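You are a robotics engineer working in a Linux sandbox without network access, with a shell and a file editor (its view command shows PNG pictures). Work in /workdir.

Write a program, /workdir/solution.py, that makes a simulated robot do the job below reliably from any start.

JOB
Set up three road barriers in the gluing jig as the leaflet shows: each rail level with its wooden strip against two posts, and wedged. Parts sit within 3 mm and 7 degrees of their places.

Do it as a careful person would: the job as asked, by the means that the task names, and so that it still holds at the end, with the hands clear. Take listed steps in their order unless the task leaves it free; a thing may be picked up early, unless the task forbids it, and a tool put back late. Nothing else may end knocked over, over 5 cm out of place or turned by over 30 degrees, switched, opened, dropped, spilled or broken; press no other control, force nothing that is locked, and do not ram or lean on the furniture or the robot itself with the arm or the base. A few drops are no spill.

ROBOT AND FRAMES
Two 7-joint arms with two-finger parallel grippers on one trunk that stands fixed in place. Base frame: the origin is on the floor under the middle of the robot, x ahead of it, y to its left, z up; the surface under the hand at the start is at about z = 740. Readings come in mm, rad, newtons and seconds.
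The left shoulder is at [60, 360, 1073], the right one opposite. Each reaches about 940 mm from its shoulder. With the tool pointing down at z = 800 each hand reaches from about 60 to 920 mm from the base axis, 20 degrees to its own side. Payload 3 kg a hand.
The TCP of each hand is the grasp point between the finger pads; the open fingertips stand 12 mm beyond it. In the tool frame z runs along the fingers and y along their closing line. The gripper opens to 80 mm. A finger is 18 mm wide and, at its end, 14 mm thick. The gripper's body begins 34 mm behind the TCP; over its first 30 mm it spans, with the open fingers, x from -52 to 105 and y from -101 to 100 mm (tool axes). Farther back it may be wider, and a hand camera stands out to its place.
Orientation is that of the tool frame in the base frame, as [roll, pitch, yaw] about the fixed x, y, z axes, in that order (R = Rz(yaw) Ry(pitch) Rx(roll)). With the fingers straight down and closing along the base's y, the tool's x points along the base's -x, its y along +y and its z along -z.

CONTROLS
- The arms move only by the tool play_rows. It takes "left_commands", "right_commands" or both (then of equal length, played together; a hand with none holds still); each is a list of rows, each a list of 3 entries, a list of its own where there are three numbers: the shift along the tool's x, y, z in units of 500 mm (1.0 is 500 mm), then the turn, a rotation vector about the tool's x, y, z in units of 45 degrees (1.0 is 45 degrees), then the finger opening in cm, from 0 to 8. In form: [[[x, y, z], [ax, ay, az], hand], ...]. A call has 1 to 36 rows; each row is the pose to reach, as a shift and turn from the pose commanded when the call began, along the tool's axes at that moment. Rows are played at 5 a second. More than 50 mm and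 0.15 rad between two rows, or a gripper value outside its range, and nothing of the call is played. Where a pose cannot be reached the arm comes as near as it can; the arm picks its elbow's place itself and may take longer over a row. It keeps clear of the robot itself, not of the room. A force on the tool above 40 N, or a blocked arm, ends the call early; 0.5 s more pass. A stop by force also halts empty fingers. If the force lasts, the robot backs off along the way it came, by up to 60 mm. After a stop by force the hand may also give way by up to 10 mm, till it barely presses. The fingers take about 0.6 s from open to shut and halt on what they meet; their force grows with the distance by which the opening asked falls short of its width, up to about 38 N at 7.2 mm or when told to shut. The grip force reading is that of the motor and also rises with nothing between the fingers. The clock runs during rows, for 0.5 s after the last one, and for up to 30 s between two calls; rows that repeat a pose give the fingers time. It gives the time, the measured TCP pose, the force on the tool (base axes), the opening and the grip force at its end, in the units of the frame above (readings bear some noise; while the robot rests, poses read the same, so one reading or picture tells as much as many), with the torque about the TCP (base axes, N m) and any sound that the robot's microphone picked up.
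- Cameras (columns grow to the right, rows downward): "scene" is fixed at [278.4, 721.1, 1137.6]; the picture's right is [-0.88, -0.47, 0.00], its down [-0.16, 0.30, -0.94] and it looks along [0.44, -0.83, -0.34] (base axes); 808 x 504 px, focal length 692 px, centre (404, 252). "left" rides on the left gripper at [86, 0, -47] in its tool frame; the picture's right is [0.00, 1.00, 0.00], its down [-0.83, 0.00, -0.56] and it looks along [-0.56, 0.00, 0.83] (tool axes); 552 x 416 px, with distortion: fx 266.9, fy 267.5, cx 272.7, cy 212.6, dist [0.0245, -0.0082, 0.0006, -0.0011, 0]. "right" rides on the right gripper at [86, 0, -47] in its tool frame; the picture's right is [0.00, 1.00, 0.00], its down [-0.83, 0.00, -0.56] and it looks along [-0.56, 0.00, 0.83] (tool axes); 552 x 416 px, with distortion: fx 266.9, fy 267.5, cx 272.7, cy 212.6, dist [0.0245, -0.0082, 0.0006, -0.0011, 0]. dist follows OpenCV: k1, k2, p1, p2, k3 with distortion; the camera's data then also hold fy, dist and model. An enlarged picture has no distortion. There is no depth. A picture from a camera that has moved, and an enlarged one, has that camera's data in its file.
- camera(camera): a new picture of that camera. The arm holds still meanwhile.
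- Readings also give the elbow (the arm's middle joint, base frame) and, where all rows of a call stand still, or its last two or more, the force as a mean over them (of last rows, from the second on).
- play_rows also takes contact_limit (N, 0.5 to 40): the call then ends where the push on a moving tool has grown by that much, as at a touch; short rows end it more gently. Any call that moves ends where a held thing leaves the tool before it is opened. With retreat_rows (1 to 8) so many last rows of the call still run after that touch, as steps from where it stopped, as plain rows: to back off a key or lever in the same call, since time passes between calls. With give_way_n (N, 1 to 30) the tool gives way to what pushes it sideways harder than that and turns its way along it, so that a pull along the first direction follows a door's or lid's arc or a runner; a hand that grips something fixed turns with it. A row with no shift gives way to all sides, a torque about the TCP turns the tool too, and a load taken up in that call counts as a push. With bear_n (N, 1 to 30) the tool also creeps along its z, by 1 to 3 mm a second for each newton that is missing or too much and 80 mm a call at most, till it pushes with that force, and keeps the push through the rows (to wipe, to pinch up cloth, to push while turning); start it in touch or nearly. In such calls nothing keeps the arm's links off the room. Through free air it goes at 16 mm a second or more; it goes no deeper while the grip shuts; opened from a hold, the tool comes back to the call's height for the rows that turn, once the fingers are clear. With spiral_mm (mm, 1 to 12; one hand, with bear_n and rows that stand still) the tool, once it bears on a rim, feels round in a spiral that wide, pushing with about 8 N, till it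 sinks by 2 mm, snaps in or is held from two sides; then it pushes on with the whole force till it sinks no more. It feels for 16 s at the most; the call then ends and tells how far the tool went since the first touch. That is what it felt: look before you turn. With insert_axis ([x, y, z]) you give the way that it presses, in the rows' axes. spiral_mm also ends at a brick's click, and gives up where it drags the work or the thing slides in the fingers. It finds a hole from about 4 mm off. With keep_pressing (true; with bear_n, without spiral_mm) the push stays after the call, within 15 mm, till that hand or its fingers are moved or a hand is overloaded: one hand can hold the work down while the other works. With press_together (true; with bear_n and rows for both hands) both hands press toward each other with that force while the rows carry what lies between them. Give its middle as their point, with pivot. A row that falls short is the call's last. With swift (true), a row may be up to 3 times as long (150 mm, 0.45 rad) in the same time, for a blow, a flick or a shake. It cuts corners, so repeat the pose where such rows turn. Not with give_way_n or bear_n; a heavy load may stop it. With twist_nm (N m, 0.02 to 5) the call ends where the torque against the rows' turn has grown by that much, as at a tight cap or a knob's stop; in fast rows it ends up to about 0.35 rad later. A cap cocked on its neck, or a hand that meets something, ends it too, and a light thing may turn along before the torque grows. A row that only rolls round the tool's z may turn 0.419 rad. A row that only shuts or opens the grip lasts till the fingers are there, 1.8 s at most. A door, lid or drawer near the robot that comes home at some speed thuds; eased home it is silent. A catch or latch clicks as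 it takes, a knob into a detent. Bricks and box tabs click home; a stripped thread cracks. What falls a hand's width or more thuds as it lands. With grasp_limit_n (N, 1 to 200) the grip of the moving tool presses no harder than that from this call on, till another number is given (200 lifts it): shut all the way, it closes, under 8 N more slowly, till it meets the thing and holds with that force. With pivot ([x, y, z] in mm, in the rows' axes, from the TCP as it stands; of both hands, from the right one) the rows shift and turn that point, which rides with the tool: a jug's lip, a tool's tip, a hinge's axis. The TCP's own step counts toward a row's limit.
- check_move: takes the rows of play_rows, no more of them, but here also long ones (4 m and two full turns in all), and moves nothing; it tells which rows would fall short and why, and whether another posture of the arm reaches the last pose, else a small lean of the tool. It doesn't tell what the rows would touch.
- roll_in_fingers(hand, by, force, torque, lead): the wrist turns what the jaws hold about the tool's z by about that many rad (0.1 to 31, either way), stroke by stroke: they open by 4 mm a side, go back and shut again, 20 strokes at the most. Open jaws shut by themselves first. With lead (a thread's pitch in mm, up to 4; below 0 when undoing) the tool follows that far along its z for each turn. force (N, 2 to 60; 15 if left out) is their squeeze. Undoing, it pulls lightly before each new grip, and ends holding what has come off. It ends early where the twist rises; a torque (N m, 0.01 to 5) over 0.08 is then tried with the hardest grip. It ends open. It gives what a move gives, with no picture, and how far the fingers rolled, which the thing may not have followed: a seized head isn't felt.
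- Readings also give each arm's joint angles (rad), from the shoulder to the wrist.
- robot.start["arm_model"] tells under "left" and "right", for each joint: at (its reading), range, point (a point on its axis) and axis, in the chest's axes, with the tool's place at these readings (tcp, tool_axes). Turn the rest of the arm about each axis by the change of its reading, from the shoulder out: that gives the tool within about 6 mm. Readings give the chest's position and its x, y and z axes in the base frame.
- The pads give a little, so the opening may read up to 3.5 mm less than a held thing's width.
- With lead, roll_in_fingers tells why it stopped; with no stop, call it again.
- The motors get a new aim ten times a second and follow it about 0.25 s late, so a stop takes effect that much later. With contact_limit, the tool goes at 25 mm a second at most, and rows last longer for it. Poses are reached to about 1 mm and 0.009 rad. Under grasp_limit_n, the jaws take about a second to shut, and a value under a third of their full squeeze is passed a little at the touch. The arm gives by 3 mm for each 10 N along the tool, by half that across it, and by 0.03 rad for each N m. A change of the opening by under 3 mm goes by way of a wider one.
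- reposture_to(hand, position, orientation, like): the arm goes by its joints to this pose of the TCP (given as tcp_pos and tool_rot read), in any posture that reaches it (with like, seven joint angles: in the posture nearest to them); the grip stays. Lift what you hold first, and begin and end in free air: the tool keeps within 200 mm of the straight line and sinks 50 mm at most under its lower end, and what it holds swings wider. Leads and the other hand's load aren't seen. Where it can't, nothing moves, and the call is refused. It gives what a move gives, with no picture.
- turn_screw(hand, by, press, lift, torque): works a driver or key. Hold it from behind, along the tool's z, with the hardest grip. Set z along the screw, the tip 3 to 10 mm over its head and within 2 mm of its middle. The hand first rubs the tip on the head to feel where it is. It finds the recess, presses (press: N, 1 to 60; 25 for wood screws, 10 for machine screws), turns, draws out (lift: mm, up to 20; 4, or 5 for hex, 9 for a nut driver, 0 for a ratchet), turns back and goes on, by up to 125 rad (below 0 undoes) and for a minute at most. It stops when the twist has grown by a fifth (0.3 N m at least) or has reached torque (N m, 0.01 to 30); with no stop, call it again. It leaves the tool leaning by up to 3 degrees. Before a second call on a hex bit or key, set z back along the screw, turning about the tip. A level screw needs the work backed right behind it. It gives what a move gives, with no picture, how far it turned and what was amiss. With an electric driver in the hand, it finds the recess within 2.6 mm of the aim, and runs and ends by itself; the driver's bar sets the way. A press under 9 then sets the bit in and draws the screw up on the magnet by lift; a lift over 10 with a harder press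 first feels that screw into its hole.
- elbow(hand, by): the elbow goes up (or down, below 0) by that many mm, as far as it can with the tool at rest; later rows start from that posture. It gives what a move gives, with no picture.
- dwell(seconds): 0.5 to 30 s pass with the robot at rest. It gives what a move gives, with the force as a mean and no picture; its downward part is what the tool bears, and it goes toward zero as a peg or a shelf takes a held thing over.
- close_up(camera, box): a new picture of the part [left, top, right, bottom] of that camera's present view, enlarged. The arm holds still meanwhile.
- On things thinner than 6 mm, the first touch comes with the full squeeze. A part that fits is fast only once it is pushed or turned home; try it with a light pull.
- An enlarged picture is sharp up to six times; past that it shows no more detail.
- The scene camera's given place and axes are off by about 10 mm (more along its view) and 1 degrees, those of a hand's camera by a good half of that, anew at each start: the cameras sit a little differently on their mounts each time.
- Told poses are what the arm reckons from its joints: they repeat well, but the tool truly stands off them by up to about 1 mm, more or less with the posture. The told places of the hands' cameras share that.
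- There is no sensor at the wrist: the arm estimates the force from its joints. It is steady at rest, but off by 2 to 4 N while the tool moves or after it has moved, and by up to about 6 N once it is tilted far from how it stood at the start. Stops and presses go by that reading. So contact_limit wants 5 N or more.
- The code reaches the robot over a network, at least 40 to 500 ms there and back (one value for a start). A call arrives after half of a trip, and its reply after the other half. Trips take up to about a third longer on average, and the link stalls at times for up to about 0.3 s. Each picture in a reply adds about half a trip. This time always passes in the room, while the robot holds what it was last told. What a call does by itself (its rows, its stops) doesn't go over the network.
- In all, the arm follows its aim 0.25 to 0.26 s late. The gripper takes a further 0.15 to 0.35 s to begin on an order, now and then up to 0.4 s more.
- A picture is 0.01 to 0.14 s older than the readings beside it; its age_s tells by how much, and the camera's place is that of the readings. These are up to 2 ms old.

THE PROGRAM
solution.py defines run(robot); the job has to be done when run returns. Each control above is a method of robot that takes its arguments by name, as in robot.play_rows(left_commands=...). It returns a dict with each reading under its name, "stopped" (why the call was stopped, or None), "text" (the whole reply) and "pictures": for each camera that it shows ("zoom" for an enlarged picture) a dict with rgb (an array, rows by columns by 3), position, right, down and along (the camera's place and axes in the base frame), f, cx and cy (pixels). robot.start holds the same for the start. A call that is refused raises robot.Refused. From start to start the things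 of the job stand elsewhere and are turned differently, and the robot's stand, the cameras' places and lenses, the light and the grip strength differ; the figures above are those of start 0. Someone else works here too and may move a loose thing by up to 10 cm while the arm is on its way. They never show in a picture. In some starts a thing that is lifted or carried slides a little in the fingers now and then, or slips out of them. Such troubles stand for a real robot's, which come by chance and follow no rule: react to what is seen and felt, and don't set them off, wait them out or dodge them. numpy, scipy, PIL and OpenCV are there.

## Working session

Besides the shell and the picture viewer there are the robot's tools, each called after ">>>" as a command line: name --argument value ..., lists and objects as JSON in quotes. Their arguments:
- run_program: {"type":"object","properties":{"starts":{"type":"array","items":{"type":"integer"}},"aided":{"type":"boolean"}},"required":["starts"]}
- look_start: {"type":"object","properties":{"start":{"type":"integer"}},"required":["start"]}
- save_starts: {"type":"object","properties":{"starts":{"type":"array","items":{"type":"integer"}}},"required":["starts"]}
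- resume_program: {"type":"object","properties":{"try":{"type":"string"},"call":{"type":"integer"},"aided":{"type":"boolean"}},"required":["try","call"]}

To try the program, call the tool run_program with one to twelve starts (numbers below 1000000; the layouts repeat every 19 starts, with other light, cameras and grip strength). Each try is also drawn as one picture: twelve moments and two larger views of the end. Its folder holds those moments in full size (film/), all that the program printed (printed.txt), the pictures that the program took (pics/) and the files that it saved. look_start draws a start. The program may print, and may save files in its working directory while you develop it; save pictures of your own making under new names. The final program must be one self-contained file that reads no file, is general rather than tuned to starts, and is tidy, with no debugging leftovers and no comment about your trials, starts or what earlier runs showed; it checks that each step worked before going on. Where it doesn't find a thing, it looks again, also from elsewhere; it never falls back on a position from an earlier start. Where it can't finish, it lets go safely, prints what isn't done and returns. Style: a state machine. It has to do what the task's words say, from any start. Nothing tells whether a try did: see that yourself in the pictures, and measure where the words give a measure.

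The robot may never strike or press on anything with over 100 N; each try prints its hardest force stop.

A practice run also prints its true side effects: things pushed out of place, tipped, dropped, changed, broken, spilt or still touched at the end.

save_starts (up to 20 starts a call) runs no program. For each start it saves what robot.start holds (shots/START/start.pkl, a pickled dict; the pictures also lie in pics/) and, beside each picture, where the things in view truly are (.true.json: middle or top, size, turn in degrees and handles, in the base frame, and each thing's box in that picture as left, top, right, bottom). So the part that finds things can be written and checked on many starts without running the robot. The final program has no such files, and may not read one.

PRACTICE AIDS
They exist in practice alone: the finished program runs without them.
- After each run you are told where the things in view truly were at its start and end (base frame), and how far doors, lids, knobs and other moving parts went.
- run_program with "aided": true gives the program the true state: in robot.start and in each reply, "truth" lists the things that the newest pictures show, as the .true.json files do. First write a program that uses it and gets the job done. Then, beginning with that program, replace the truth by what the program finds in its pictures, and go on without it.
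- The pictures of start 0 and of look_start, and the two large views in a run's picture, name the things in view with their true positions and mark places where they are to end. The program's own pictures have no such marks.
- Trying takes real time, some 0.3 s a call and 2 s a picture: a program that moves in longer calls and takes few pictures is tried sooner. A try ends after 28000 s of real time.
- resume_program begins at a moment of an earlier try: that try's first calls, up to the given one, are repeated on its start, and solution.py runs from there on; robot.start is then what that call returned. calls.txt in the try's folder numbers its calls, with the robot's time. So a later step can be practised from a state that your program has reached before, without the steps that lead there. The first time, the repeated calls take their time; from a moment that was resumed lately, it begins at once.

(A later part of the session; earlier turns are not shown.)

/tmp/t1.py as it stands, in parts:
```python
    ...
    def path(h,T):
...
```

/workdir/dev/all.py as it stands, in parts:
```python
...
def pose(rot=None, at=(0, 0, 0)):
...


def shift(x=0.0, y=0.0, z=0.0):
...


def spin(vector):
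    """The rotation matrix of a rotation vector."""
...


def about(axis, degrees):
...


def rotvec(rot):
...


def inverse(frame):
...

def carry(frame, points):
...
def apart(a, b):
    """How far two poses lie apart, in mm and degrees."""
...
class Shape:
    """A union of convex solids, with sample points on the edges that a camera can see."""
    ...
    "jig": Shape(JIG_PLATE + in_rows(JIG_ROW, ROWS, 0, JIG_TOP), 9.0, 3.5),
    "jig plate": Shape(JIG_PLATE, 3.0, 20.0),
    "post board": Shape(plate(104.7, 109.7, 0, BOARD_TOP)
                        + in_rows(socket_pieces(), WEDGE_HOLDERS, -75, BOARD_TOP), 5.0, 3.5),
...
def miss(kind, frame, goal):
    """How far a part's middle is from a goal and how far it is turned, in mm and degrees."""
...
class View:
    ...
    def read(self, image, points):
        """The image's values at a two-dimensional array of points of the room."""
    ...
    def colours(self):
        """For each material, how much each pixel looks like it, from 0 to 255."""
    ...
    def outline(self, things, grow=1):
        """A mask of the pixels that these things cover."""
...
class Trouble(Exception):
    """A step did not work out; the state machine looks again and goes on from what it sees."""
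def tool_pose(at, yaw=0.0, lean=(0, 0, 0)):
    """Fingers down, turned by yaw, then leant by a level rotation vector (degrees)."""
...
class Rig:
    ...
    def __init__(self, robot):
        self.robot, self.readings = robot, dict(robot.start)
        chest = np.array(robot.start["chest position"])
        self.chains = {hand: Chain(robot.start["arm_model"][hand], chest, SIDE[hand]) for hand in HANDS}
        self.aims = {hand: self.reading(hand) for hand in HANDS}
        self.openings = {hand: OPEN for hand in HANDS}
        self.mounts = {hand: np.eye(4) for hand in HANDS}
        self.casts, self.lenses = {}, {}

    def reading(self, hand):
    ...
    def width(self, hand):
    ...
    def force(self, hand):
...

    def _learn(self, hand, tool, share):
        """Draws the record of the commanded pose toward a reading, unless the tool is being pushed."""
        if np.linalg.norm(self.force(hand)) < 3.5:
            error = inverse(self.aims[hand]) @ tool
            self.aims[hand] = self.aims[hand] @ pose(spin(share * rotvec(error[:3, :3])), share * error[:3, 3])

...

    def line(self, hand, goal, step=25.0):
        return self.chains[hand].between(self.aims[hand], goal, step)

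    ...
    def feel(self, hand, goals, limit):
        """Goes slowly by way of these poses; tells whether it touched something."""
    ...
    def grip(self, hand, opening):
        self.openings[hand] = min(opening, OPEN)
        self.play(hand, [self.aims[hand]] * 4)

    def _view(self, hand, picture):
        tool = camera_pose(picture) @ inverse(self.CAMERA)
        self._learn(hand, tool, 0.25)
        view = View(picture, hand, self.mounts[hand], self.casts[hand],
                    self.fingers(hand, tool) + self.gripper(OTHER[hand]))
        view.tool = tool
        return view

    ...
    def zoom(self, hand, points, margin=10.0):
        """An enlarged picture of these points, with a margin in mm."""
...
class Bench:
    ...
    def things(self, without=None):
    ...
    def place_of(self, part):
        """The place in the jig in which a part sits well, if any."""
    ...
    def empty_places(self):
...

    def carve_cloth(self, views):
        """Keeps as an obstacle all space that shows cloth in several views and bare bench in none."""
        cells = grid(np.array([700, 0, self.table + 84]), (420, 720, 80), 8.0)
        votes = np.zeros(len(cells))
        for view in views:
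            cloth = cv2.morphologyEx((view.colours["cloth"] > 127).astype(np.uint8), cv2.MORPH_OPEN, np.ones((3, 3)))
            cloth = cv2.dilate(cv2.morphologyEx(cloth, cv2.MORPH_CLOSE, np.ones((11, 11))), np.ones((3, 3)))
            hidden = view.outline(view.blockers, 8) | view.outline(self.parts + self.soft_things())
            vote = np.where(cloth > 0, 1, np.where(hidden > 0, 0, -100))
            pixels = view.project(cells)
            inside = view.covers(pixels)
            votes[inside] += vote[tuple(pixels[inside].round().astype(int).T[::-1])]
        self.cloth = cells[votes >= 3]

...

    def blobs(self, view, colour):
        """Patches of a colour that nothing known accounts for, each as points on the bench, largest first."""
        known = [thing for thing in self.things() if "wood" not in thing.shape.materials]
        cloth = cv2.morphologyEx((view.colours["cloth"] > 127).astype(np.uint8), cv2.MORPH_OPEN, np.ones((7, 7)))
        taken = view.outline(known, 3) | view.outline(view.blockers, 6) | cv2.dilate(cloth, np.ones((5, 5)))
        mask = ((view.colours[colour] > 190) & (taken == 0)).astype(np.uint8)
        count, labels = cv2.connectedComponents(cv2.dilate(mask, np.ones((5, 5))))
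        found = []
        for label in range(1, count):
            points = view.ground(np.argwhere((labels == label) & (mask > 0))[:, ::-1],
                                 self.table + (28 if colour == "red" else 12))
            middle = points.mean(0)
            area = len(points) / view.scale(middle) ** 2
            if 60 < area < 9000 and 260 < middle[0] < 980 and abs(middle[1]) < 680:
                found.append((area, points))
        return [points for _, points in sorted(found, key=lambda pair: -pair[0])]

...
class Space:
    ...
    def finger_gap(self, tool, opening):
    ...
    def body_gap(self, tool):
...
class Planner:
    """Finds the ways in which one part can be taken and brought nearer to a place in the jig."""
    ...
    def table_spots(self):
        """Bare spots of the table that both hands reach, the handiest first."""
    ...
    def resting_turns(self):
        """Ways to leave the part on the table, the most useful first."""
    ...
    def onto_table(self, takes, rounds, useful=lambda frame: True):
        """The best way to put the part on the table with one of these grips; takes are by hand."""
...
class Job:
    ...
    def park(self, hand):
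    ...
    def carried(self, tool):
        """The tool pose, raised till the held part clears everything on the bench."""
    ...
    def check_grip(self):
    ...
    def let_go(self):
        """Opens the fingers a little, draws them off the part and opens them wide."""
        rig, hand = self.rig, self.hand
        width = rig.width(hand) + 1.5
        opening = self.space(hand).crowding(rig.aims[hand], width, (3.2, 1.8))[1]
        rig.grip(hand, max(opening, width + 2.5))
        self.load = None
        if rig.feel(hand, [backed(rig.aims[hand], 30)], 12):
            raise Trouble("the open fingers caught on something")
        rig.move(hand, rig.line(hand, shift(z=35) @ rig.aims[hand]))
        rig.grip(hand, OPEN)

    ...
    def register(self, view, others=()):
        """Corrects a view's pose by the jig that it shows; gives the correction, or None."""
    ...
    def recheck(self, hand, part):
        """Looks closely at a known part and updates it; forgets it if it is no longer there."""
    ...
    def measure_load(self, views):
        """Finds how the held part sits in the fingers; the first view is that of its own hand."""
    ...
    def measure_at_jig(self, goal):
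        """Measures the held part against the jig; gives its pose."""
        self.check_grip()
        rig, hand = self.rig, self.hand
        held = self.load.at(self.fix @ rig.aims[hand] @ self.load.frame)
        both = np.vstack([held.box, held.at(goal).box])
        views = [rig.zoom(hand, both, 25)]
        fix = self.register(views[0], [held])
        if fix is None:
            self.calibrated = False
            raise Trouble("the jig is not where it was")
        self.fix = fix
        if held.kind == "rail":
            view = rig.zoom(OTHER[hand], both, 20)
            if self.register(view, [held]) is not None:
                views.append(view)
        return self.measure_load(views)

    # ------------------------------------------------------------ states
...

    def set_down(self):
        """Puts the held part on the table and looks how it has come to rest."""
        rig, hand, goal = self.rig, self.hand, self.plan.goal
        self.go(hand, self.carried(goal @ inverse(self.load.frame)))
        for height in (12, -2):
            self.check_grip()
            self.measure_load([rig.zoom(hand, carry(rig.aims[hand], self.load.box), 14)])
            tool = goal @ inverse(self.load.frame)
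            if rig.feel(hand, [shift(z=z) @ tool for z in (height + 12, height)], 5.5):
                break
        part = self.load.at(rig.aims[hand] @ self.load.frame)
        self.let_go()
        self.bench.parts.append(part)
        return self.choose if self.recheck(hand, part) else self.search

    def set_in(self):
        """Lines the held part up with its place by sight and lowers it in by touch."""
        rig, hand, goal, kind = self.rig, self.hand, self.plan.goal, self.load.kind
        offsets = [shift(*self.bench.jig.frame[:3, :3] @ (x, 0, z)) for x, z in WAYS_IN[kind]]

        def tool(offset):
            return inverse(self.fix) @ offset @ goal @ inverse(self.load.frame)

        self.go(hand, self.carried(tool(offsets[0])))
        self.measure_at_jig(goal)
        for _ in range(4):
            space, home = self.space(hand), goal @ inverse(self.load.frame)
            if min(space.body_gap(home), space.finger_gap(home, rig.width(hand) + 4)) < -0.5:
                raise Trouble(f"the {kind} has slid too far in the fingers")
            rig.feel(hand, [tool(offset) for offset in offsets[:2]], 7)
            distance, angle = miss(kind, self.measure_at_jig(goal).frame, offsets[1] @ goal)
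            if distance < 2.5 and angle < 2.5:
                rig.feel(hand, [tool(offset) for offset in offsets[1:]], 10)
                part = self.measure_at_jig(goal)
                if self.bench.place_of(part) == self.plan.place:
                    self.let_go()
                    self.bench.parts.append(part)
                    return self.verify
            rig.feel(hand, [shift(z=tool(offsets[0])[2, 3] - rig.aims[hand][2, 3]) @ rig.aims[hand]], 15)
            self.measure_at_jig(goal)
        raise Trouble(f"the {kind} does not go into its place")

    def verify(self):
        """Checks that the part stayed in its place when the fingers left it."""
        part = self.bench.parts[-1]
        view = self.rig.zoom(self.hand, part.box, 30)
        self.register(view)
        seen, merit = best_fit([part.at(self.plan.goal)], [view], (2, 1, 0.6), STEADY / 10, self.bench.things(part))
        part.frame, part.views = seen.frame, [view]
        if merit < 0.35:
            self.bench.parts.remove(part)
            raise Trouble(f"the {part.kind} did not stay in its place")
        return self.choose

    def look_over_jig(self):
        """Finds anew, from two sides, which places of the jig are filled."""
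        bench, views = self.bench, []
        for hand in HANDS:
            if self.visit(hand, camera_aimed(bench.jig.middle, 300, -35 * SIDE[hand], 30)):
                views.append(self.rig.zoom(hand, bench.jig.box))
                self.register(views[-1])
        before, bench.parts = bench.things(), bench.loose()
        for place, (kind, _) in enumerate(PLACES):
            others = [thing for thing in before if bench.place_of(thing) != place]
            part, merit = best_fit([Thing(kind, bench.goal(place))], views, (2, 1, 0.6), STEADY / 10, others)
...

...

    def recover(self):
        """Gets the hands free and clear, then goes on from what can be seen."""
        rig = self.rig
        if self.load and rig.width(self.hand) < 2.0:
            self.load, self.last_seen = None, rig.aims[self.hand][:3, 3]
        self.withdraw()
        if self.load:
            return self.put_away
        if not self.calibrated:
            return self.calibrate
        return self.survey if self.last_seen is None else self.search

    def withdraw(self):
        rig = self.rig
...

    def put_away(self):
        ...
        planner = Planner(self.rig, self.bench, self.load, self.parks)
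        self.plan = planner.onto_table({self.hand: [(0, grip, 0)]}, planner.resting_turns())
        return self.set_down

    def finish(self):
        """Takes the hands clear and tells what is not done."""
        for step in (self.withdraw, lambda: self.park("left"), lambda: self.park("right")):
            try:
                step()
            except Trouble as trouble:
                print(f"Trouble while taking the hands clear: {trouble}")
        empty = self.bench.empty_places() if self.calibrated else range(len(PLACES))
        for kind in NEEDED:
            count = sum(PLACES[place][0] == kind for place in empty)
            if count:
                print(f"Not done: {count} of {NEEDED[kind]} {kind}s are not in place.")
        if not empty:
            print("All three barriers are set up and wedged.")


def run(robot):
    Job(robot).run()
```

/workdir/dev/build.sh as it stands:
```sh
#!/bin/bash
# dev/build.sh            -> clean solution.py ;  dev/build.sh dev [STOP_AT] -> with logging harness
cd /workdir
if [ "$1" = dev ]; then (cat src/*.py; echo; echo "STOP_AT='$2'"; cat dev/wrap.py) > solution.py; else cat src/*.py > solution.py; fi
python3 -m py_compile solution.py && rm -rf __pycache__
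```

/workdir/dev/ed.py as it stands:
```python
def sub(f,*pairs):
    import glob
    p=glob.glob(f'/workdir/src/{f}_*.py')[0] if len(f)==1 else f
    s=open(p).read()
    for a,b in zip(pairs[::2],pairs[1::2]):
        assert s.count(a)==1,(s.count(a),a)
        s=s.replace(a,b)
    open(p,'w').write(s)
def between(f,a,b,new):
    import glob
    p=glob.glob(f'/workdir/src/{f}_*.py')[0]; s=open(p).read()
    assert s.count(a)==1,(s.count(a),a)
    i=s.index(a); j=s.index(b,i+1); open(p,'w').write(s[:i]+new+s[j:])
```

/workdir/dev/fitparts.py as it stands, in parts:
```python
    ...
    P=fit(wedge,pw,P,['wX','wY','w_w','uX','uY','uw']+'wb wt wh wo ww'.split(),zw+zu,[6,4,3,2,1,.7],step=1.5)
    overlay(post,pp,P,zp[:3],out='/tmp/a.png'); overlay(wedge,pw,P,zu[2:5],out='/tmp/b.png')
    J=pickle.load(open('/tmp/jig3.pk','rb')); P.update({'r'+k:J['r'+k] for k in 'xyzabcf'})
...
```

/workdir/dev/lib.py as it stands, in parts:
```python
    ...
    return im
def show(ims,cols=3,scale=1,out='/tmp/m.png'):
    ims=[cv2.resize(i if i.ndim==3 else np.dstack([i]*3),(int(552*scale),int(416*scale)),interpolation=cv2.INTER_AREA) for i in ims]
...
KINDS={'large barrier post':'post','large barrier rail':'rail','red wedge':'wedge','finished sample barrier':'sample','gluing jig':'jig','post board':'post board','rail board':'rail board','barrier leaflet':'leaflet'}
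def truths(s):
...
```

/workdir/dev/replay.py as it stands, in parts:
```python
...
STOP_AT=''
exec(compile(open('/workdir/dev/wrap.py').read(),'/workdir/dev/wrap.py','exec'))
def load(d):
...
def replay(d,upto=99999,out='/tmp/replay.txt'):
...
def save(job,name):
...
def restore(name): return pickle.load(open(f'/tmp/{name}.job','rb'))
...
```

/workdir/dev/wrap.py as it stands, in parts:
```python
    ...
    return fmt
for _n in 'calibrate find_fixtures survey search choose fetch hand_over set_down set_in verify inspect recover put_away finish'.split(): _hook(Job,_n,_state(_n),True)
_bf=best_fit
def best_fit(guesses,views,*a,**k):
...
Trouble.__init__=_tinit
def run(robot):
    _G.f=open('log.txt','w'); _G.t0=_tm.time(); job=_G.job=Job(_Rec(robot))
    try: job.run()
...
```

```bash
cd /workdir; export OMP_NUM_THREADS=1; cat > /tmp/e.py <<'E'
exec(open('/workdir/dev/ed.py').read())
between('e','    def _learn(','    def line(','''    def _learn(self, hand, tool, weight):
        """Draws the record of the commanded pose toward a reading, unless the tool is being pushed."""
        if np.linalg.norm(self.force(hand)) < 4.5:
            self.sureness[hand] = min(self.sureness[hand] + weight, 6)
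            error, share = inverse(self.aims[hand]) @ tool, weight / self.sureness[hand]
            self.aims[hand] = self.aims[hand] @ pose(spin(share * rotvec(error[:3, :3])), share * error[:3, 3])

    def _send(self, hand, path, **options):
        steps = [inverse(self.aims[hand]) @ goal for goal in path]
        rows = [[(step[:3, 3] / 500).tolist(), (np.degrees(rotvec(step[:3, :3])) / 45).tolist(),
                 float(self.openings[hand]) / 10] for step in steps]
        try:
            self.readings.update(self.robot.play_rows(**{hand + "_commands": rows}, **options))
        except self.robot.Refused as refusal:
            raise Trouble(f"a move was refused: {refusal}")

    def play(self, hand, path, **options):
        """Plays a list of poses; tells whether the robot stopped before the end."""
        for first in range(0, len(path), 20):
            poses = [self.aims[hand]] + list(path[first:first + 20])
            self._send(hand, poses[1:], **options)
            tool = self.reading(hand)
            if self.readings["stopped"]:
                way = [a @ pose(spin(share * rotvec(a[:3, :3].T @ b[:3, :3])), share * (inverse(a) @ b)[:3, 3])
                       for a, b in zip(poses, poses[1:]) for share in np.linspace(0, 1, 40)]
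                nearest = min(way, key=lambda frame: sum(apart(frame, tool)))
                self.aims[hand], self.sureness[hand] = nearest if max(apart(nearest, tool)) < 3 else tool, 1
                return True
            shortfall = max(apart(poses[-1], tool)) - 0.45 * np.linalg.norm(self.force(hand))
            self.aims[hand] = poses[-1]
            if shortfall > 3:
                self.aims[hand], self.sureness[hand] = tool, 0
            self._learn(hand, tool, 1)
            if shortfall > 9:
                raise Trouble(f"the {hand} arm fell short of its aim")
        return False

''')
sub('e','''        self.play(hand, [self.aims[hand]] * 4)
''','''        self._send(hand, [self.aims[hand]] * 4)
''','self._learn(hand, tool, 0.25)','self._learn(hand, tool, 1.5)',
'''        self.openings = {hand: OPEN for hand in HANDS}
''','''        self.sureness = {hand: 1 for hand in HANDS}
        self.openings = {hand: OPEN for hand in HANDS}
''')
sub('h','''        rig.grip(hand, max(opening, width + 2.5))
        self.load = None
''','''        self.load = None
        rig.grip(hand, max(opening, width + 2.5))
''','''        if held.kind == "rail":
            view = rig.zoom(OTHER[hand], both, 20)
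            if self.register(view, [held]) is not None:
                views.append(view)
        return self.measure_load(views)
''','''        return self.measure_load(views + self.second_view(both, [held]))

    def second_view(self, points, others=()):
        """What the resting hand sees of a spot over the jig, as a list of one view or none."""
        view = self.rig.zoom(OTHER[self.hand], points, 40)
        return [] if self.register(view, others) is None else [view]
''')
between('h','    def set_in(','    def look_over_jig(','''    def set_in(self):
        """Lines the held part up with its place by sight and lowers it in by touch."""
        rig, hand, goal, kind = self.rig, self.hand, self.plan.goal, self.load.kind
        offsets = [shift(*self.bench.jig.frame[:3, :3] @ (x, 0, z)) for x, z in WAYS_IN[kind]]

        def tool(offset):
            return inverse(self.fix) @ offset @ goal @ inverse(self.load.frame)

        self.go(hand, self.carried(tool(offsets[0])))
        for _ in range(4):
            self.measure_at_jig(goal)
            space, home = self.space(hand), goal @ inverse(self.load.frame)
            if min(space.body_gap(home), space.finger_gap(home, rig.width(hand) + 4)) < -0.5:
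                raise Trouble(f"the {kind} has slid too far in the fingers")
            rig.feel(hand, [tool(offset) for offset in offsets[:2]], 7)
            if max(miss(kind, self.measure_at_jig(goal).frame, offsets[1] @ goal)) < 2.5:
                self.press_home([tool(offset) for offset in offsets[1:]], tool(np.eye(4))[2, 3])
                part = self.measure_at_jig(goal)
                if self.bench.place_of(part) == self.plan.place:
                    self.let_go()
                    self.bench.parts.append(part)
                    return self.verify
            rig.feel(hand, [shift(z=tool(offsets[0])[2, 3] - rig.aims[hand][2, 3]) @ rig.aims[hand]], 15)
        raise Trouble(f"the {kind} does not go into its place")

    def press_home(self, way, height):
        """Lowers the held part; where it sticks on a chamfer above its seat, works it round in a small circle."""
        rig, hand = self.rig, self.hand
        rig.feel(hand, way, 10)
        for radius in (0.7, 1.3):
            if 1.3 < rig.reading(hand)[2, 3] - height < 14:
                pressed = shift(z=rig.reading(hand)[2, 3] - 2.0 - way[-1][2, 3]) @ way[-1]
                rig.play(hand, [shift(*radius * about(EZ, turn)[0]) @ pressed for turn in range(0, 450, 45)])
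                rig.feel(hand, [pressed, way[-1]], 10)

    def verify(self):
        """Checks that the part stayed in its place when the fingers left it."""
        part = self.bench.parts[-1]
        views = [self.rig.zoom(self.hand, part.box, 30)]
        self.register(views[0])
        views += self.second_view(part.box)
        seen, merit = best_fit([part.at(self.plan.goal)], views, (2, 1, 0.6), STEADY / 10, self.bench.things(part))
        part.frame, part.views = seen.frame, views
        if merit < 0.35:
            self.bench.parts.remove(part)
            raise Trouble(f"the {part.kind} did not stay in its place")
        return self.choose

''')
between('h','    def set_down(','    def set_in(','''    def set_down(self):
        """Puts the held part on the table and looks how it has come to rest."""
        rig, hand, goal = self.rig, self.hand, self.plan.goal
        self.go(hand, self.carried(goal @ inverse(self.load.frame)))
        for height in (12, -5):
            self.check_grip()
            self.measure_load([rig.zoom(hand, carry(rig.aims[hand], self.load.box), 14)])
            tool = goal @ inverse(self.load.frame)
            if rig.feel(hand, [shift(z=z) @ tool for z in (height + 15, height)], 5.5):
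                break
        part = self.load.at(rig.aims[hand] @ self.load.frame)
        self.let_go()
        self.bench.parts.append(part)
        return self.choose if self.recheck(hand, part) else self.search

''')
between('h','    def recover(','    def withdraw(','''    def recover(self):
        """Gets the hands free and clear, then goes on from what can be seen."""
        rig = self.rig
        if self.load and rig.width(self.hand) < 2.0:
            self.load, self.last_seen = None, rig.aims[self.hand][:3, 3]
        self.withdraw()
        if self.load:
            return self.unload if self.plan is None or self.plan.place is None else self.put_away
        if not self.calibrated:
            return self.calibrate
        return self.survey if self.last_seen is None else self.search

''')
between('h','''        self.plan = planner.onto_table({self''','''        empty = self.bench.empty_places() if''','''        self.plan = planner.onto_table({self.hand: [(0, grip, 0)]}, planner.resting_turns())
        return self.set_down if self.plan else self.unload

    def unload(self):
        """Lowers whatever the fingers hold onto a bare spot of the table, by touch alone."""
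        if self.load:
            self.park(OTHER[self.hand])
            self.last_seen = Planner(self.rig, self.bench, self.load, self.parks).table_spots()[0]
            tool = tool_pose(self.last_seen + FINGERTIP * EZ, -45 * SIDE[self.hand])
            self.go(self.hand, shift(z=CARRY_HEIGHT + 40) @ tool)
            self.rig.feel(self.hand, [tool], 6)
            self.let_go()
        return self.search if self.calibrated else self.calibrate

    def finish(self):
        """Lets go of what is still held, takes the hands clear and tells what is not done."""
        for step in (self.withdraw, self.unload, lambda: self.park("left"), lambda: self.park("right")):
            try:
                step()
            except Trouble as trouble:
                print(f"Trouble while taking the hands clear: {trouble}")
''')
sub('b','''    "jig plate": Shape(JIG_PLATE, 3.0, 20.0),
''','')
sub('/workdir/dev/wrap.py','recover put_away finish','recover put_away unload finish','''def run(robot):
''','''MOST_TROUBLES=10
_print=print
def print(*a,**k):
    if 'file' in k or not str(a[0]).startswith('Trouble'): _print(*a,**k)
def run(robot):
''')
E
python3 /tmp/e.py && dev/build.sh dev
```

```text
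(no output)
```

>>> run_program --starts '[8]' --aided true

```text
start 8: the program ran to its end; ended at 342 s after 247 calls; force stops 0; side effects: none; picture: runs/011_start8/film.png
truly, at the start (base frame, mm): gluing jig middle [640.0, -70.0, 763.0], turned -90.0 degrees; large barrier post middle [506.0, 349.0, 759.0], turned 82.0 degrees; large barrier post middle [570.0, 203.0, 767.0], turned -93.0 degrees; large barrier rail middle [477.0, -262.0, 743.0], turned -94.0 degrees; red wedge middle [573.0, 130.0, 774.0], turned -90.0 degrees; large barrier post middle [611.0, 382.0, 759.0], turned -137.0 degrees; large barrier post middle [645.0, 236.0, 767.0], turned 35.0 degrees; large barrier rail middle [603.0, -345.0, 764.0], turned -91.0 degrees; red wedge middle [638.0, 130.0, 774.0], turned -90.0 degrees; large barrier post middle [733.0, 376.0, 759.0], turned -34.0 degrees; large barrier post middle [775.0, 242.0, 759.0], turned -116.0 degrees; large barrier rail middle [648.0, -346.0, 764.0], turned -91.0 degrees; red wedge middle [774.0, 161.0, 766.0], turned -121.0 degrees; finished sample barrier middle [721.0, -347.0, 767.0], turned -91.0 degrees; rail board middle [643.0, -345.0, 754.0], turned -91.0 degrees; post board middle [640.0, 205.0, 755.0], turned -90.0 degrees
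truly, at the end (base frame, mm): gluing jig middle [640.0, -70.0, 763.0], turned -90.0 degrees; large barrier post middle [652.0, -140.0, 776.0], turned -90.0 degrees; large barrier post middle [716.0, -140.0, 776.0], turned -90.0 degrees; large barrier rail middle [477.0, -262.0, 743.0], turned -94.0 degrees; red wedge middle [573.0, 130.0, 774.0], turned -90.0 degrees; large barrier post middle [611.0, 382.0, 759.0], turned -137.0 degrees; large barrier post middle [716.0, 1.0, 776.0], turned -90.0 degrees; large barrier rail middle [603.0, -345.0, 764.0], turned -91.0 degrees; red wedge middle [638.0, 130.0, 774.0], turned -90.0 degrees; large barrier post middle [733.0, 376.0, 759.0], turned -34.0 degrees; large barrier post middle [652.0, 0.0, 776.0], turned 90.0 degrees; large barrier rail middle [648.0, -346.0, 764.0], turned -91.0 degrees; red wedge middle [774.0, 161.0, 766.0], turned -121.0 degrees; rail board middle [643.0, -345.0, 754.0], turned -91.0 degrees; green rag middle [627.0, 476.0, 761.0], its own corners [[631.0, 537.0, 742.0], [545.0, 501.0, 742.0], [701.0, 497.0, 764.0], [729.0, 489.0, 741.0]], 24% lying open; post board middle [640.0, 205.0, 755.0], turned -90.0 degrees
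Not done: 2 of 6 posts are not in place.
Not done: 3 of 3 rails are not in place.
Not done: 3 of 3 wedges are not in place.
real s 344 troubles 10
```

```bash
cd /workdir; awk '$1>=78' runs/011_start8/log.txt | grep -v -E 'register|grip ' | cut -c1-170 | awk '$1<135 || $1>150' | head -120
```

```text
 78   92    recheck True 0.95 rail [ 477.1 -261.1  743.2] tilt 90.0 yaw -183.7 | true d 1.0 tilt 90 yaw -4.0
 79   94    recognise rail at [ 637. -201.  751.]: 0.44 rail [ 629.6 -186.5  760.6] tilt 90.0 yaw -88.3 | true d 160.6 tilt 0 yaw -1.0
 79   94    recheck True 0.40 rail [ 629.6 -186.5  760.6] tilt 90.0 yaw -88.3 | true d 160.6 tilt 0 yaw -1.0
 79   95 CHOOSE
 81  103    recognise rail at [ 630. -187.  760.]: 0.26 rail [ 628.8 -183.5  760.6] tilt 90.0 yaw -269.8 | true d 163.5 tilt 0 yaw -1.0
 81  103    recheck False 0.40 rail [ 629.6 -186.5  760.6] tilt 90.0 yaw -88.3 | true d 160.6 tilt 0 yaw -1.0
 81  103 SEARCH
 84  106    recheck True 0.74 rail [ 652.2 -349.5  758.4] tilt 0.0 yaw -1.1 | true d 7.8 tilt 0 yaw -1.0
 85  107    recheck True 0.97 rail [ 477.6 -261.4  743.2] tilt 90.0 yaw -183.7 | true d 0.8 tilt 90 yaw -4.0
 86  108    recognise rail at [ 608. -356.  752.]: 0.79 rail [ 604.1 -344.   764.4] tilt 0.0 yaw -1.0 | true d 1.5 tilt 0 yaw -1.0
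 86  108 CHOOSE
 88  112    recheck True 0.84 post [570.5 204.  766.5] tilt 0.0 yaw -2.1 | true d 1.3 tilt 0 yaw -3.0
 90  114    feel right False short [ 0.3 -0.2  0.4] F [-1.6  1.1  1.9] w 36.9
 92  116    feel right False short [-0.3 -0.5 -0.5] F [-0.9  0.   1.6] w 22.0
 93  117 SET_IN
 96  122      measure_load 0.81 post [ 717.  -138.9  840.5] tilt 0.9 yaw -0.0 | true d 1.2 tilt 1 yaw 0.0 moved 0.6 0.9
 97  124    feel right False short [0.4 0.4 0.7] F [-0.5  1.5  2.3] w 22.0
 99  126      measure_load 0.80 post [ 716.8 -138.3  786.9] tilt 0.5 yaw 0.1 | true d 0.7 tilt 1 yaw 0.0 moved 0.1 0.4
100  127    feel right stopped in row 3 (right hand): the force on the tool changed short [ 0.4 -0.9  4.1] F [-1.7  1.3  1.5] w 22.0
102  130    feel right False short [ 0.2 -0.3  1.2] F [-2.5  0.5  2.9] w 22.0
104  131      measure_load 0.77 post [ 716.6 -138.9  775.8] tilt 0.7 yaw 0.4 | true d 1.2 tilt 0 yaw 0.0 moved 0.1 0.5
106  133    feel right False short [ 0.2  0.1 -1.1] F [0.7 1.3 1.2] w 30.1
108  134 VERIFY
110  136      verify 0.84 post [ 716.6 -138.9  775.8] tilt 0.2 yaw 0.2 | true d 1.3 tilt 0 yaw 0.0 moved 0.4 0.2
110  136 CHOOSE
113  141    recheck True 0.85 post [644.3 235.5 766.5] tilt 0.0 yaw -234.7 | true d 1.0 tilt 0 yaw 125.0
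115  143    feel left False short [1.1 0.7 0.4] F [0.3 0.5 1.1] w 36.0
117  145    feel left False short [-0.3  0.6  0.4] F [ 1.1  1.  -0.4] w 22.0
118  146 SET_IN
121  151      measure_load 0.72 post [715.2   1.5 836.7] tilt 1.0 yaw 0.5 | true d 1.2 tilt 0 yaw 0.0 moved 2.9 0.7
122  153    feel left False short [ 0.2  0.2 -0.1] F [0.5 0.4 0.8] w 22.0
124  155      measure_load 0.71 post [716.1   1.9 785.4] tilt 0.8 yaw -0.1 | true d 1.0 tilt 1 yaw 0.0 moved 0.7 1.1
125  156    feel left stopped in row 3 (left hand): the force on the tool changed  short [ 0.1 -0.   2.2] F [ 0.6 -0.2  2.2] w 22.0
127  158      measure_load 0.74 post [715.7   1.1 776.3] tilt 0.3 yaw 0.0 | true d 1.2 tilt 0 yaw 0.0 moved 0.2 0.3
129  159    feel left False short [-0.2  0.3 -0.9] F [-0.7  0.1  0.4] w 30.1
131  161 VERIFY
133  163      verify 0.68 post [715.9   1.4 775.8] tilt 0.3 yaw 0.3 | true d 0.5 tilt 0 yaw 0.0 moved 0.5 0.4
133  163 CHOOSE
152  191      measure_load 0.75 post [ 652.5 -139.5  775.8] tilt 0.0 yaw 0.4 | true d 0.7 tilt 0 yaw 0.0 moved 0.2 0.3
154  193    feel left False short [-0.2 -0.4 -1.1] F [0.2 0.5 0.9] w 30.1
156  194 VERIFY
158  196      verify 0.80 post [ 652.5 -139.5  775.9] tilt 0.1 yaw 0.0 | true d 0.7 tilt 0 yaw 0.0 moved 0.4 0.2
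158  196 CHOOSE
160  199    recheck True 0.56 post [773.5 242.6 758.5] tilt 0.0 yaw -206.4 | true d 1.7 tilt 0 yaw -26.0
162  202    feel left False short [ 0.5 -0.1 -0.6] F [0.9 0.8 1.5] w 36.9
164  204    feel left False short [0.5 0.1 0.3] F [ 0.2 -0.3  0.2] w 22.3
165  205 SET_IN
169  213      measure_load 0.75 post [651.8   2.8 841.6] tilt 0.7 yaw 0.4 | true d 1.0 tilt 0 yaw 180.0 moved 1.9 0.5
170  215    feel left stopped in row 6 (left hand): the force on the tool changed  short [ 0.4 -0.  10.1] F [ 1.3 -1.   0.8] w 0.0
170  215 TROUBLE the post is no longer in the fingers
170  215 RECOVER
172  217    feel left False short [0.2 0.  0.2] F [ 1.5  0.  -0.1] w 8.1
173  217    feel left False short [-0.1  0.2 -0.3] F [-0.1 -0.3 -0.5] w 8.1
174  218 SEARCH
178  223    recheck True 0.75 wedge [572.8 130.4 773.9] tilt 0.0 yaw -0.3 | true d 0.4 tilt 0 yaw 0.0
179  224    recheck True 0.89 wedge [637.4 130.9 773.9] tilt 0.0 yaw 0.4 | true d 1.0 tilt 0 yaw 0.0
180  225    recognise post at [654.   1. 752.]: 0.79 post [651.7   0.9 775.9] tilt 0.0 yaw 0.3 | true d 0.9 tilt 0 yaw 180.0
180  225 CHOOSE
180  229 TROUBLE no post can be brought to its place
180  229 RECOVER
180  229 SURVEY
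184  235    recognise wedge at [777. 160. 768.]: 0.95 wedge [773.3 162.8 765.9] tilt 0.0 yaw -31.9 | true d 1.9 tilt 0 yaw -31.0
185  236    recognise wedge at [574. 119. 768.]: 0.96 wedge [573.1 131.  773.9] tilt 0.0 yaw 0.2 | true d 1.0 tilt 0 yaw 0.0
186  237    recognise wedge at [643. 120. 768.]: 0.92 wedge [637.8 131.3 773.9] tilt 0.0 yaw 0.2 | true d 1.3 tilt 0 yaw 0.0
187  238    recognise rail at [616. 399. 752.]: 0.20 rail [638.  424.3 743.2] tilt 90.0 yaw -75.2 | true d 705.0 tilt 90 yaw -4.0
188  240    recognise rail at [644.  61. 752.]: 0.54 rail [636.1  65.2 750.4] tilt 0.0 yaw -269.7 | true d 363.9 tilt 90 yaw -4.0
189  241    recognise post at [721. 373. 752.]: 0.88 post [732.3 376.6 758.5] tilt 0.0 yaw 55.8 | true d 1.0 tilt 0 yaw 56.0
190  243    recognise rail at [627. 548. 752.]: 0.20 rail [610.4 564.2 743.2] tilt 90.0 yaw -269.7 | true d 836.9 tilt 90 yaw -4.0
191  246    recognise post at [790. 392. 752.]: 0.27 post [804.5 386.5 752.1] tilt 112.0 yaw -166.7 | true d 72.6 tilt 0 yaw 56.0
194  250    recheck True 0.83 wedge [772.5 163.  765.9] tilt 0.0 yaw -31.6 | true d 2.5 tilt 0 yaw -31.0
195  251    recheck True 0.96 wedge [571.8 131.1 773.9] tilt 0.0 yaw 0.2 | true d 1.6 tilt 0 yaw 0.0
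196  252    recheck True 0.97 wedge [636.7 131.5 773.9] tilt 0.0 yaw 0.2 | true d 1.9 tilt 0 yaw 0.0
197  254    recognise rail at [636.  65. 750.]: 0.23 rail [628.4  47.8 760.6] tilt 90.0 yaw -269.4 | true d 345.2 tilt 90 yaw -4.0
197  254    recheck False 0.50 rail [636.1  65.2 750.4] tilt 0.0 yaw -269.7 | true d 363.9 tilt 90 yaw -4.0
198  257    recognise rail at [580. 403. 752.]: 0.19 rail [560.4 444.3 743.2] tilt 90.0 yaw 38.2 | true d 711.2 tilt 90 yaw -4.0
198  257    recognise post at [580. 403. 752.]: 0.88 post [610.4 384.7 758.5] tilt 0.0 yaw -226.6 | true d 2.8 tilt 0 yaw -47.0
199  260    recognise rail at [524. -77. 752.]: 0.44 rail [531.6 -53.  760.6] tilt 90.0 yaw -0.3 | true d 216.7 tilt 90 yaw -4.0
200  262    recognise rail at [562. 425. 752.]: 0.33 rail [522.4 466.7 743.2] tilt 90.0 yaw -120.9 | true d 730.1 tilt 90 yaw -4.0
201  265    recognise rail at [684. 426. 752.]: 0.41 rail [620.3 403.6 750.4] tilt 0.0 yaw -71.9 | true d 680.9 tilt 90 yaw -4.0
205  269    recognise rail at [ 650. -350.  752.]: 0.85 rail [ 647.5 -344.1  766.6] tilt 2.7 yaw -1.3 | true d 3.2 tilt 0 yaw -1.0
206  271    recognise rail at [ 486. -275.  752.]: 0.84 rail [ 477.  -260.7  743.2] tilt 90.0 yaw -3.7 | true d 1.4 tilt 90 yaw -4.0
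207  272    recognise rail at [ 616. -198.  752.]: 0.57 rail [ 637.9 -199.9  749.5] tilt 11.2 yaw -88.5 | true d 147.2 tilt 0 yaw -1.0
210  275    recheck True 0.89 rail [ 646.7 -344.6  767.8] tilt 0.0 yaw -1.0 | true d 4.3 tilt 0 yaw -1.0
211  276    recheck True 0.95 rail [ 477.5 -261.1  743.2] tilt 90.0 yaw -3.7 | true d 1.1 tilt 90 yaw -4.0
212  278    recognise rail at [ 638. -199.  750.]: 0.39 rail [ 630.3 -186.2  760.6] tilt 90.0 yaw -88.7 | true d 160.8 tilt 0 yaw -1.0
212  278    recheck False 0.65 rail [ 637.9 -199.9  749.5] tilt 11.2 yaw -88.5 | true d 147.2 tilt 0 yaw -1.0
213  280    recognise rail at [ 610. -348.  752.]: 0.95 rail [ 604.1 -343.5  764.4] tilt 0.0 yaw -1.0 | true d 1.9 tilt 0 yaw -1.0
213  281 CHOOSE
213  285 TROUBLE no post can be brought to its place
213  285 RECOVER
213  285 SURVEY
217  290    recognise wedge at [777. 159. 768.]: 0.94 wedge [773.6 162.3 765.9] tilt 0.0 yaw -31.9 | true d 1.4 tilt 0 yaw -31.0
218  291    recognise wedge at [573. 119. 768.]: 0.93 wedge [573.2 130.5 773.9] tilt 0.0 yaw 0.2 | true d 0.5 tilt 0 yaw 0.0
219  292    recognise wedge at [644. 119. 768.]: 0.91 wedge [637.9 130.8 773.9] tilt 0.0 yaw 0.2 | true d 0.8 tilt 0 yaw 0.0
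220  293    recognise rail at [618. 400. 752.]: 0.21 rail [637.1 426.2 743.2] tilt 90.0 yaw -255.6 | true d 706.6 tilt 90 yaw -4.0
221  295    recognise rail at [649.  60. 752.]: 0.53 rail [634.3  64.7 750.4] tilt 0.0 yaw -269.6 | true d 362.7 tilt 90 yaw -4.0
222  297    recognise post at [722. 372. 752.]: 0.87 post [732.6 376.2 758.5] tilt 0.0 yaw 55.9 | true d 0.7 tilt 0 yaw 56.0
223  298    recognise rail at [630. 548. 752.]: 0.19 rail [613.3 564.1 743.2] tilt 90.0 yaw -269.7 | true d 837.2 tilt 90 yaw -4.0
224  301    recognise post at [790. 392. 752.]: 0.26 post [806.9 388.2 752.1] tilt 112.0 yaw -156.9 | true d 75.2 tilt 0 yaw 56.0
227  304    recheck True 0.83 wedge [772.6 162.7 765.9] tilt 0.0 yaw -31.6 | true d 2.2 tilt 0 yaw -31.0
228  305    recheck True 0.93 wedge [572.1 130.8 773.9] tilt 0.0 yaw 0.1 | true d 1.2 tilt 0 yaw 0.0
229  306    recheck True 0.94 wedge [636.8 131.1 773.9] tilt 0.0 yaw 0.2 | true d 1.6 tilt 0 yaw 0.0
230  307    recognise rail at [634.  64. 750.]: 0.16 rail [621.9  47.5 760.6] tilt 90.0 yaw -269.4 | true d 342.2 tilt 90 yaw -4.0
230  307    recheck False 0.49 rail [634.3  64.7 750.4] tilt 0.0 yaw -269.6 | true d 362.7 tilt 90 yaw -4.0
231  309    recognise rail at [581. 403. 752.]: 0.21 rail [560.2 444.8 743.2] tilt 90.0 yaw 39.7 | true d 711.6 tilt 90 yaw -4.0
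231  309    recognise post at [581. 403. 752.]: 0.88 post [610.4 384.3 758.5] tilt 0.0 yaw -226.6 | true d 2.5 tilt 0 yaw -47.0
232  311    recognise rail at [525. -78. 752.]: 0.39 rail [531.9 -53.3 760.6] tilt 90.0 yaw -0.4 | true d 216.5 tilt 90 yaw -4.0
233  314    recognise rail at [562. 425. 752.]: 0.37 rail [524.3 469.2 743.2] tilt 90.0 yaw -122.3 | true d 732.8 tilt 90 yaw -4.0
234  317    recognise rail at [683. 425. 752.]: 0.36 rail [618.3 403.7 750.4] tilt 0.0 yaw -75.1 | true d 680.6 tilt 90 yaw -4.0
238  321    recognise rail at [ 650. -340.  752.]: 0.85 rail [ 647.3 -344.3  766.4] tilt 2.5 yaw -1.3 | true d 3.1 tilt 0 yaw -1.0
239  322    recognise rail at [ 602. -419.  752.]: 0.73 rail [ 602.6 -344.4  766.1] tilt 3.4 yaw -1.2 | true d 2.2 tilt 0 yaw -1.0
240  324    recognise rail at [ 486. -277.  752.]: 0.85 rail [ 476.3 -264.1  743.2] tilt 90.0 yaw -183.7 | true d 2.2 tilt 90 yaw -4.0
241  326    recognise rail at [ 616. -198.  752.]: 0.54 rail [ 636.9 -202.5  750.4] tilt 0.0 yaw -89.8 | true d 144.5 tilt 0 yaw -1.0
244  329    recheck True 0.89 rail [ 648.7 -344.4  764.4] tilt 0.0 yaw -1.0 | true d 1.8 tilt 0 yaw -1.0
245  330    recheck True 0.90 rail [ 477.  -264.   743.2] tilt 90.0 yaw -183.7 | true d 2.0 tilt 90 yaw -4.0
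246  332    recognise rail at [ 637. -202.  750.]: 0.42 rail [ 631.3 -187.1  760.6] tilt 90.0 yaw -269.8 | true d 159.8 tilt 0 yaw -1.0
246  332    recheck True 0.38 rail [ 631.3 -187.1  760.6] tilt 90.0 yaw -269.8 | true d 159.8 tilt 0 yaw -1.0
246  333 CHOOSE
246  340 TROUBLE no post can be brought to its place
246  340 FINISH
```

```bash
cd /workdir; export OMP_NUM_THREADS=1; cat >> dev/replay.py <<'E'
def plan_map(job,things=(),size=1.0):
    """top view: cloth heights and things"""
    b=job.bench; W,H=1400,900; im=np.full((H,W,3),255,np.uint8)
    def uv(p): return np.stack([700-p[...,1],1150-p[...,0]],-1).round().astype(int)
    c=b.cloth[np.argsort(b.cloth[:,2])]
    for p in c:
        col=cv2.applyColorMap(np.uint8([[(p[2]-b.table)/170*255]]),cv2.COLORMAP_JET)[0,0][::-1].tolist(); u=uv(p)
        cv2.rectangle(im,tuple(u-4),tuple(u+3),col,-1)
    for t in b.things()+list(things):
        u=uv(carry(t.frame,t.shape.points if len(t.shape.points)>150 else t.shape.skin)); u=u[(u>=0).all(1)&(u<(W,H)).all(1)]; im[u[:,1],u[:,0]]=0
    return im
E
cat > /tmp/t.py <<'E'
exec(open('/workdir/dev/replay.py').read())
job=replay('runs/011_start8',160)
save(job,'s8')
m=plan_map(job)
ims=[]
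for v in job.wide_views:
    im=v.rgb.copy(); k=v.colours['cloth']>127; im[k]=im[k]//2+np.uint8([127,0,127]); ims.append(im)
print(len(ims))
show(ims[:8],4,.634,'/tmp/a.png')
a=cv2.imread('/tmp/a.png'); cv2.imwrite('/tmp/m.png',np.vstack([m[:750,:a.shape[1],::-1],a]))
E
rm -f /tmp/m.png; time python3 /tmp/t.py
```

```text
8
real	0m48.426s
user	0m47.631s
sys	0m0.737s
```

View /tmp/m.png

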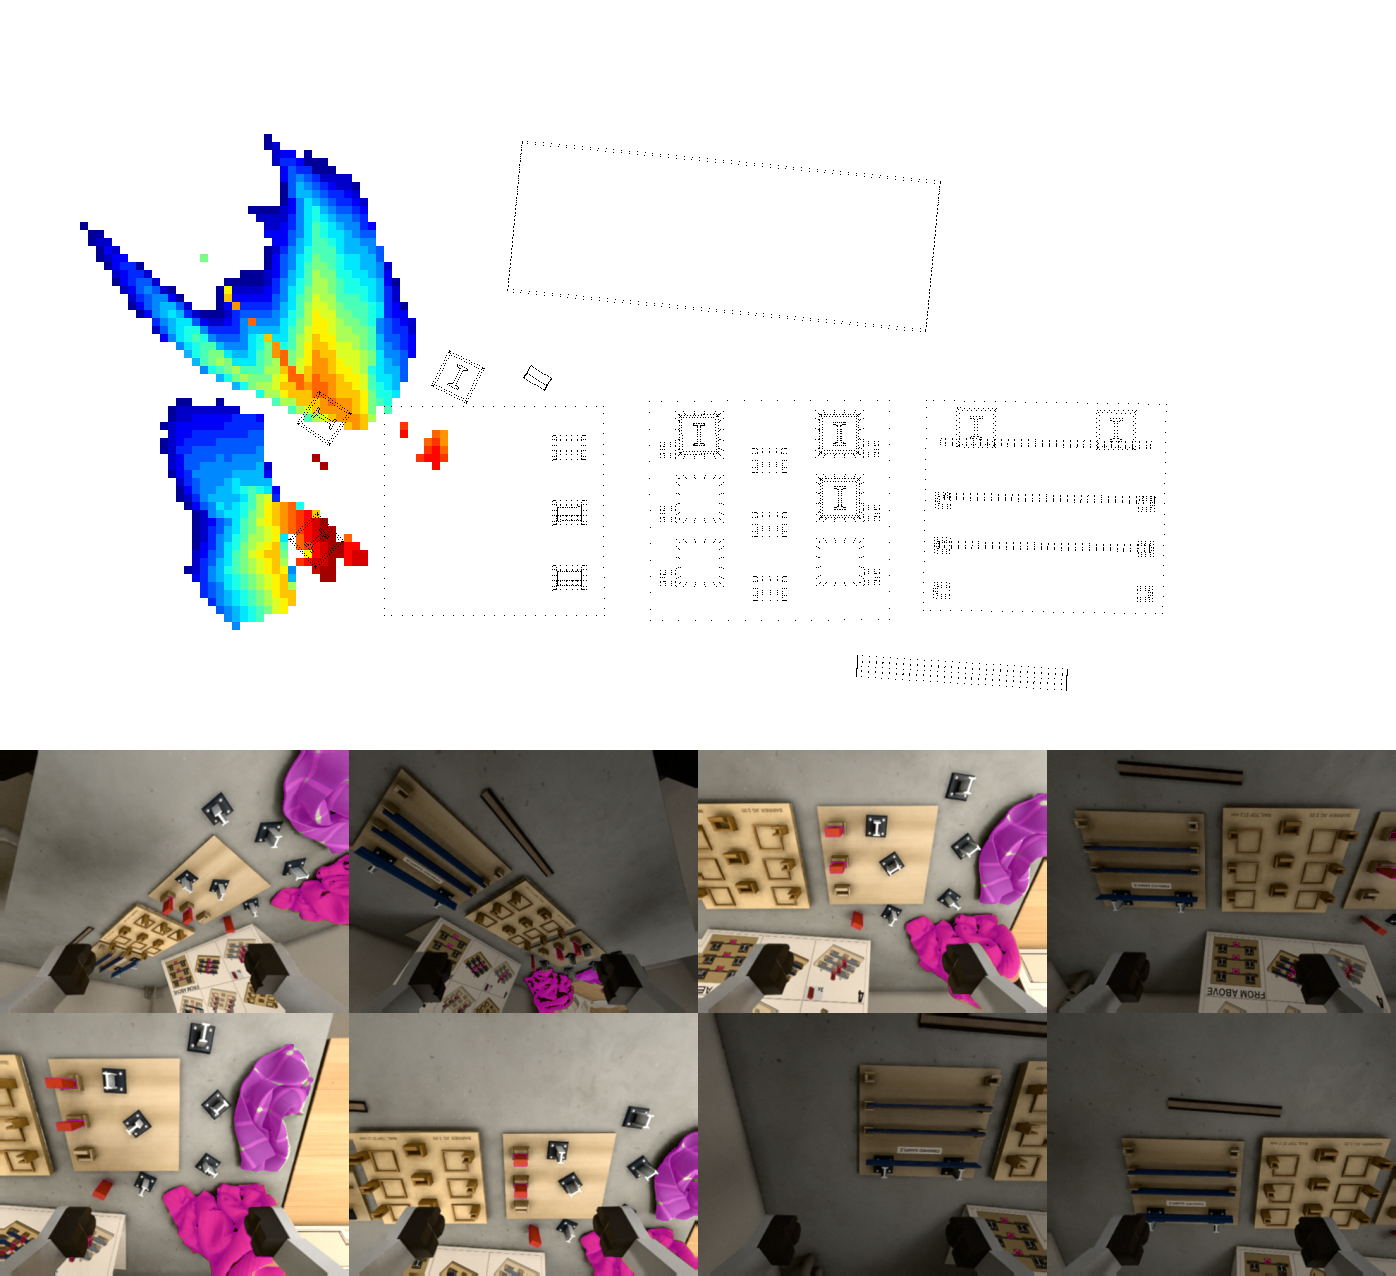

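```bash
cd /workdir; export OMP_NUM_THREADS=1; cat > /tmp/e.py <<'E'
exec(open('/workdir/dev/ed.py').read())
between('f','    def carve_cloth(','    def blobs(','''    def map_cloth(self, views):
        """Finds the top of the cloths: within their outline in all views, the height at which the views agree best."""
        ground = np.dstack(np.meshgrid(np.arange(300, 1100, 2.5), np.arange(-720, 720, 2.5), [self.table]))
        ballots = []
        for view in views:
            cloth = cv2.morphologyEx((view.colours["cloth"] > 127).astype(np.uint8), cv2.MORPH_OPEN, np.ones((3, 3)))
            cloth = cv2.dilate(cv2.morphologyEx(cloth, cv2.MORPH_CLOSE, np.ones((11, 11))), np.ones((3, 3)))
            ballot = np.where(cloth > 0, 1, np.where(view.outline(self.parts) > 0, 0, -2)).astype(np.float32)
            ballot[view.outline(view.blockers, 8) > 0] = ballot[[0, -1]] = ballot[:, [0, -1]] = 0
            ballots.append(ballot)
        heights, standing, agreement = np.arange(5, 150, 5), True, []
        for height in heights:
            votes = [view.read(ballot, ground + height * EZ) for view, ballot in zip(views, ballots)]
            standing = standing & (sum(votes) >= 2)
            shades = []
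            for view, vote in zip(views, votes):
                shade = view.read(view.tone, ground + height * EZ).sum(2)
                shade = (shade - cv2.blur(shade, (7, 7))) * (vote != 0)
                shades.append(shade / np.sqrt(cv2.blur(shade ** 2, (7, 7)) + 16))
            pairs = cv2.GaussianBlur(sum(shades) ** 2 - sum(shade ** 2 for shade in shades), (0, 0), 4)
            agreement.append(np.where(standing, pairs, -np.inf))
        ground[..., 2] += cv2.medianBlur(heights[np.argmax(agreement, axis=0)].astype(np.uint8), 7)
        covered = cv2.morphologyEx(np.isfinite(agreement[0]).astype(np.uint8), cv2.MORPH_OPEN, np.ones((7, 7)))
        self.cloth = ground[::2, ::2][covered[::2, ::2] > 0]

''')
sub('h','carve_cloth','map_cloth')
E
python3 /tmp/e.py; cat > /tmp/t.py <<'E'
exec(open('/workdir/dev/replay.py').read())
job=restore('s8')
t=time.time(); job.bench.map_cloth(job.wide_views); print(time.time()-t,len(job.bench.cloth),job.bench.cloth[:,2].max())
m=plan_map(job)
cv2.imwrite('/tmp/m.png',m[100:700,:800,::-1])
for s in range(9):
  print(s,[(t['name'],t['centre'],t.get('size'),t.get('foot_top_z')) for t in truths(s) if t['name'] not in KINDS][:3])
E
rm -f /tmp/m.png; time python3 /tmp/t.py
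```

```text
6.060890436172485 2607 819.9101077489835
0 [('green rag', [727.0, 426.0, 761.0], None, None), ('orange t-shirt', [972.0, 378.0, 784.0], None, None)]
1 [('green rag', [727.0, 476.0, 761.0], None, None), ('orange t-shirt', [972.0, 428.0, 784.0], None, None)]
2 [('green rag', [677.0, 476.0, 761.0], None, None), ('orange t-shirt', [922.0, 428.0, 784.0], None, None)]
3 [('green rag', [627.0, 476.0, 761.0], None, None), ('orange t-shirt', [872.0, 428.0, 784.0], None, None)]
4 [('green rag', [627.0, 476.0, 761.0], None, None), ('orange t-shirt', [872.0, 428.0, 784.0], None, None)]
5 [('green rag', [677.0, 576.0, 761.0], None, None), ('orange t-shirt', [922.0, 528.0, 784.0], None, None)]
6 [('green rag', [677.0, 476.0, 761.0], None, None), ('orange t-shirt', [922.0, 428.0, 784.0], None, None)]
7 [('green rag', [627.0, 476.0, 761.0], None, None), ('orange t-shirt', [872.0, 428.0, 784.0], None, None)]
8 [('green rag', [627.0, 476.0, 761.0], None, None), ('orange t-shirt', [872.0, 428.0, 784.0], None, None)]
real	0m12.592s
user	0m12.121s
sys	0m1.064s
```

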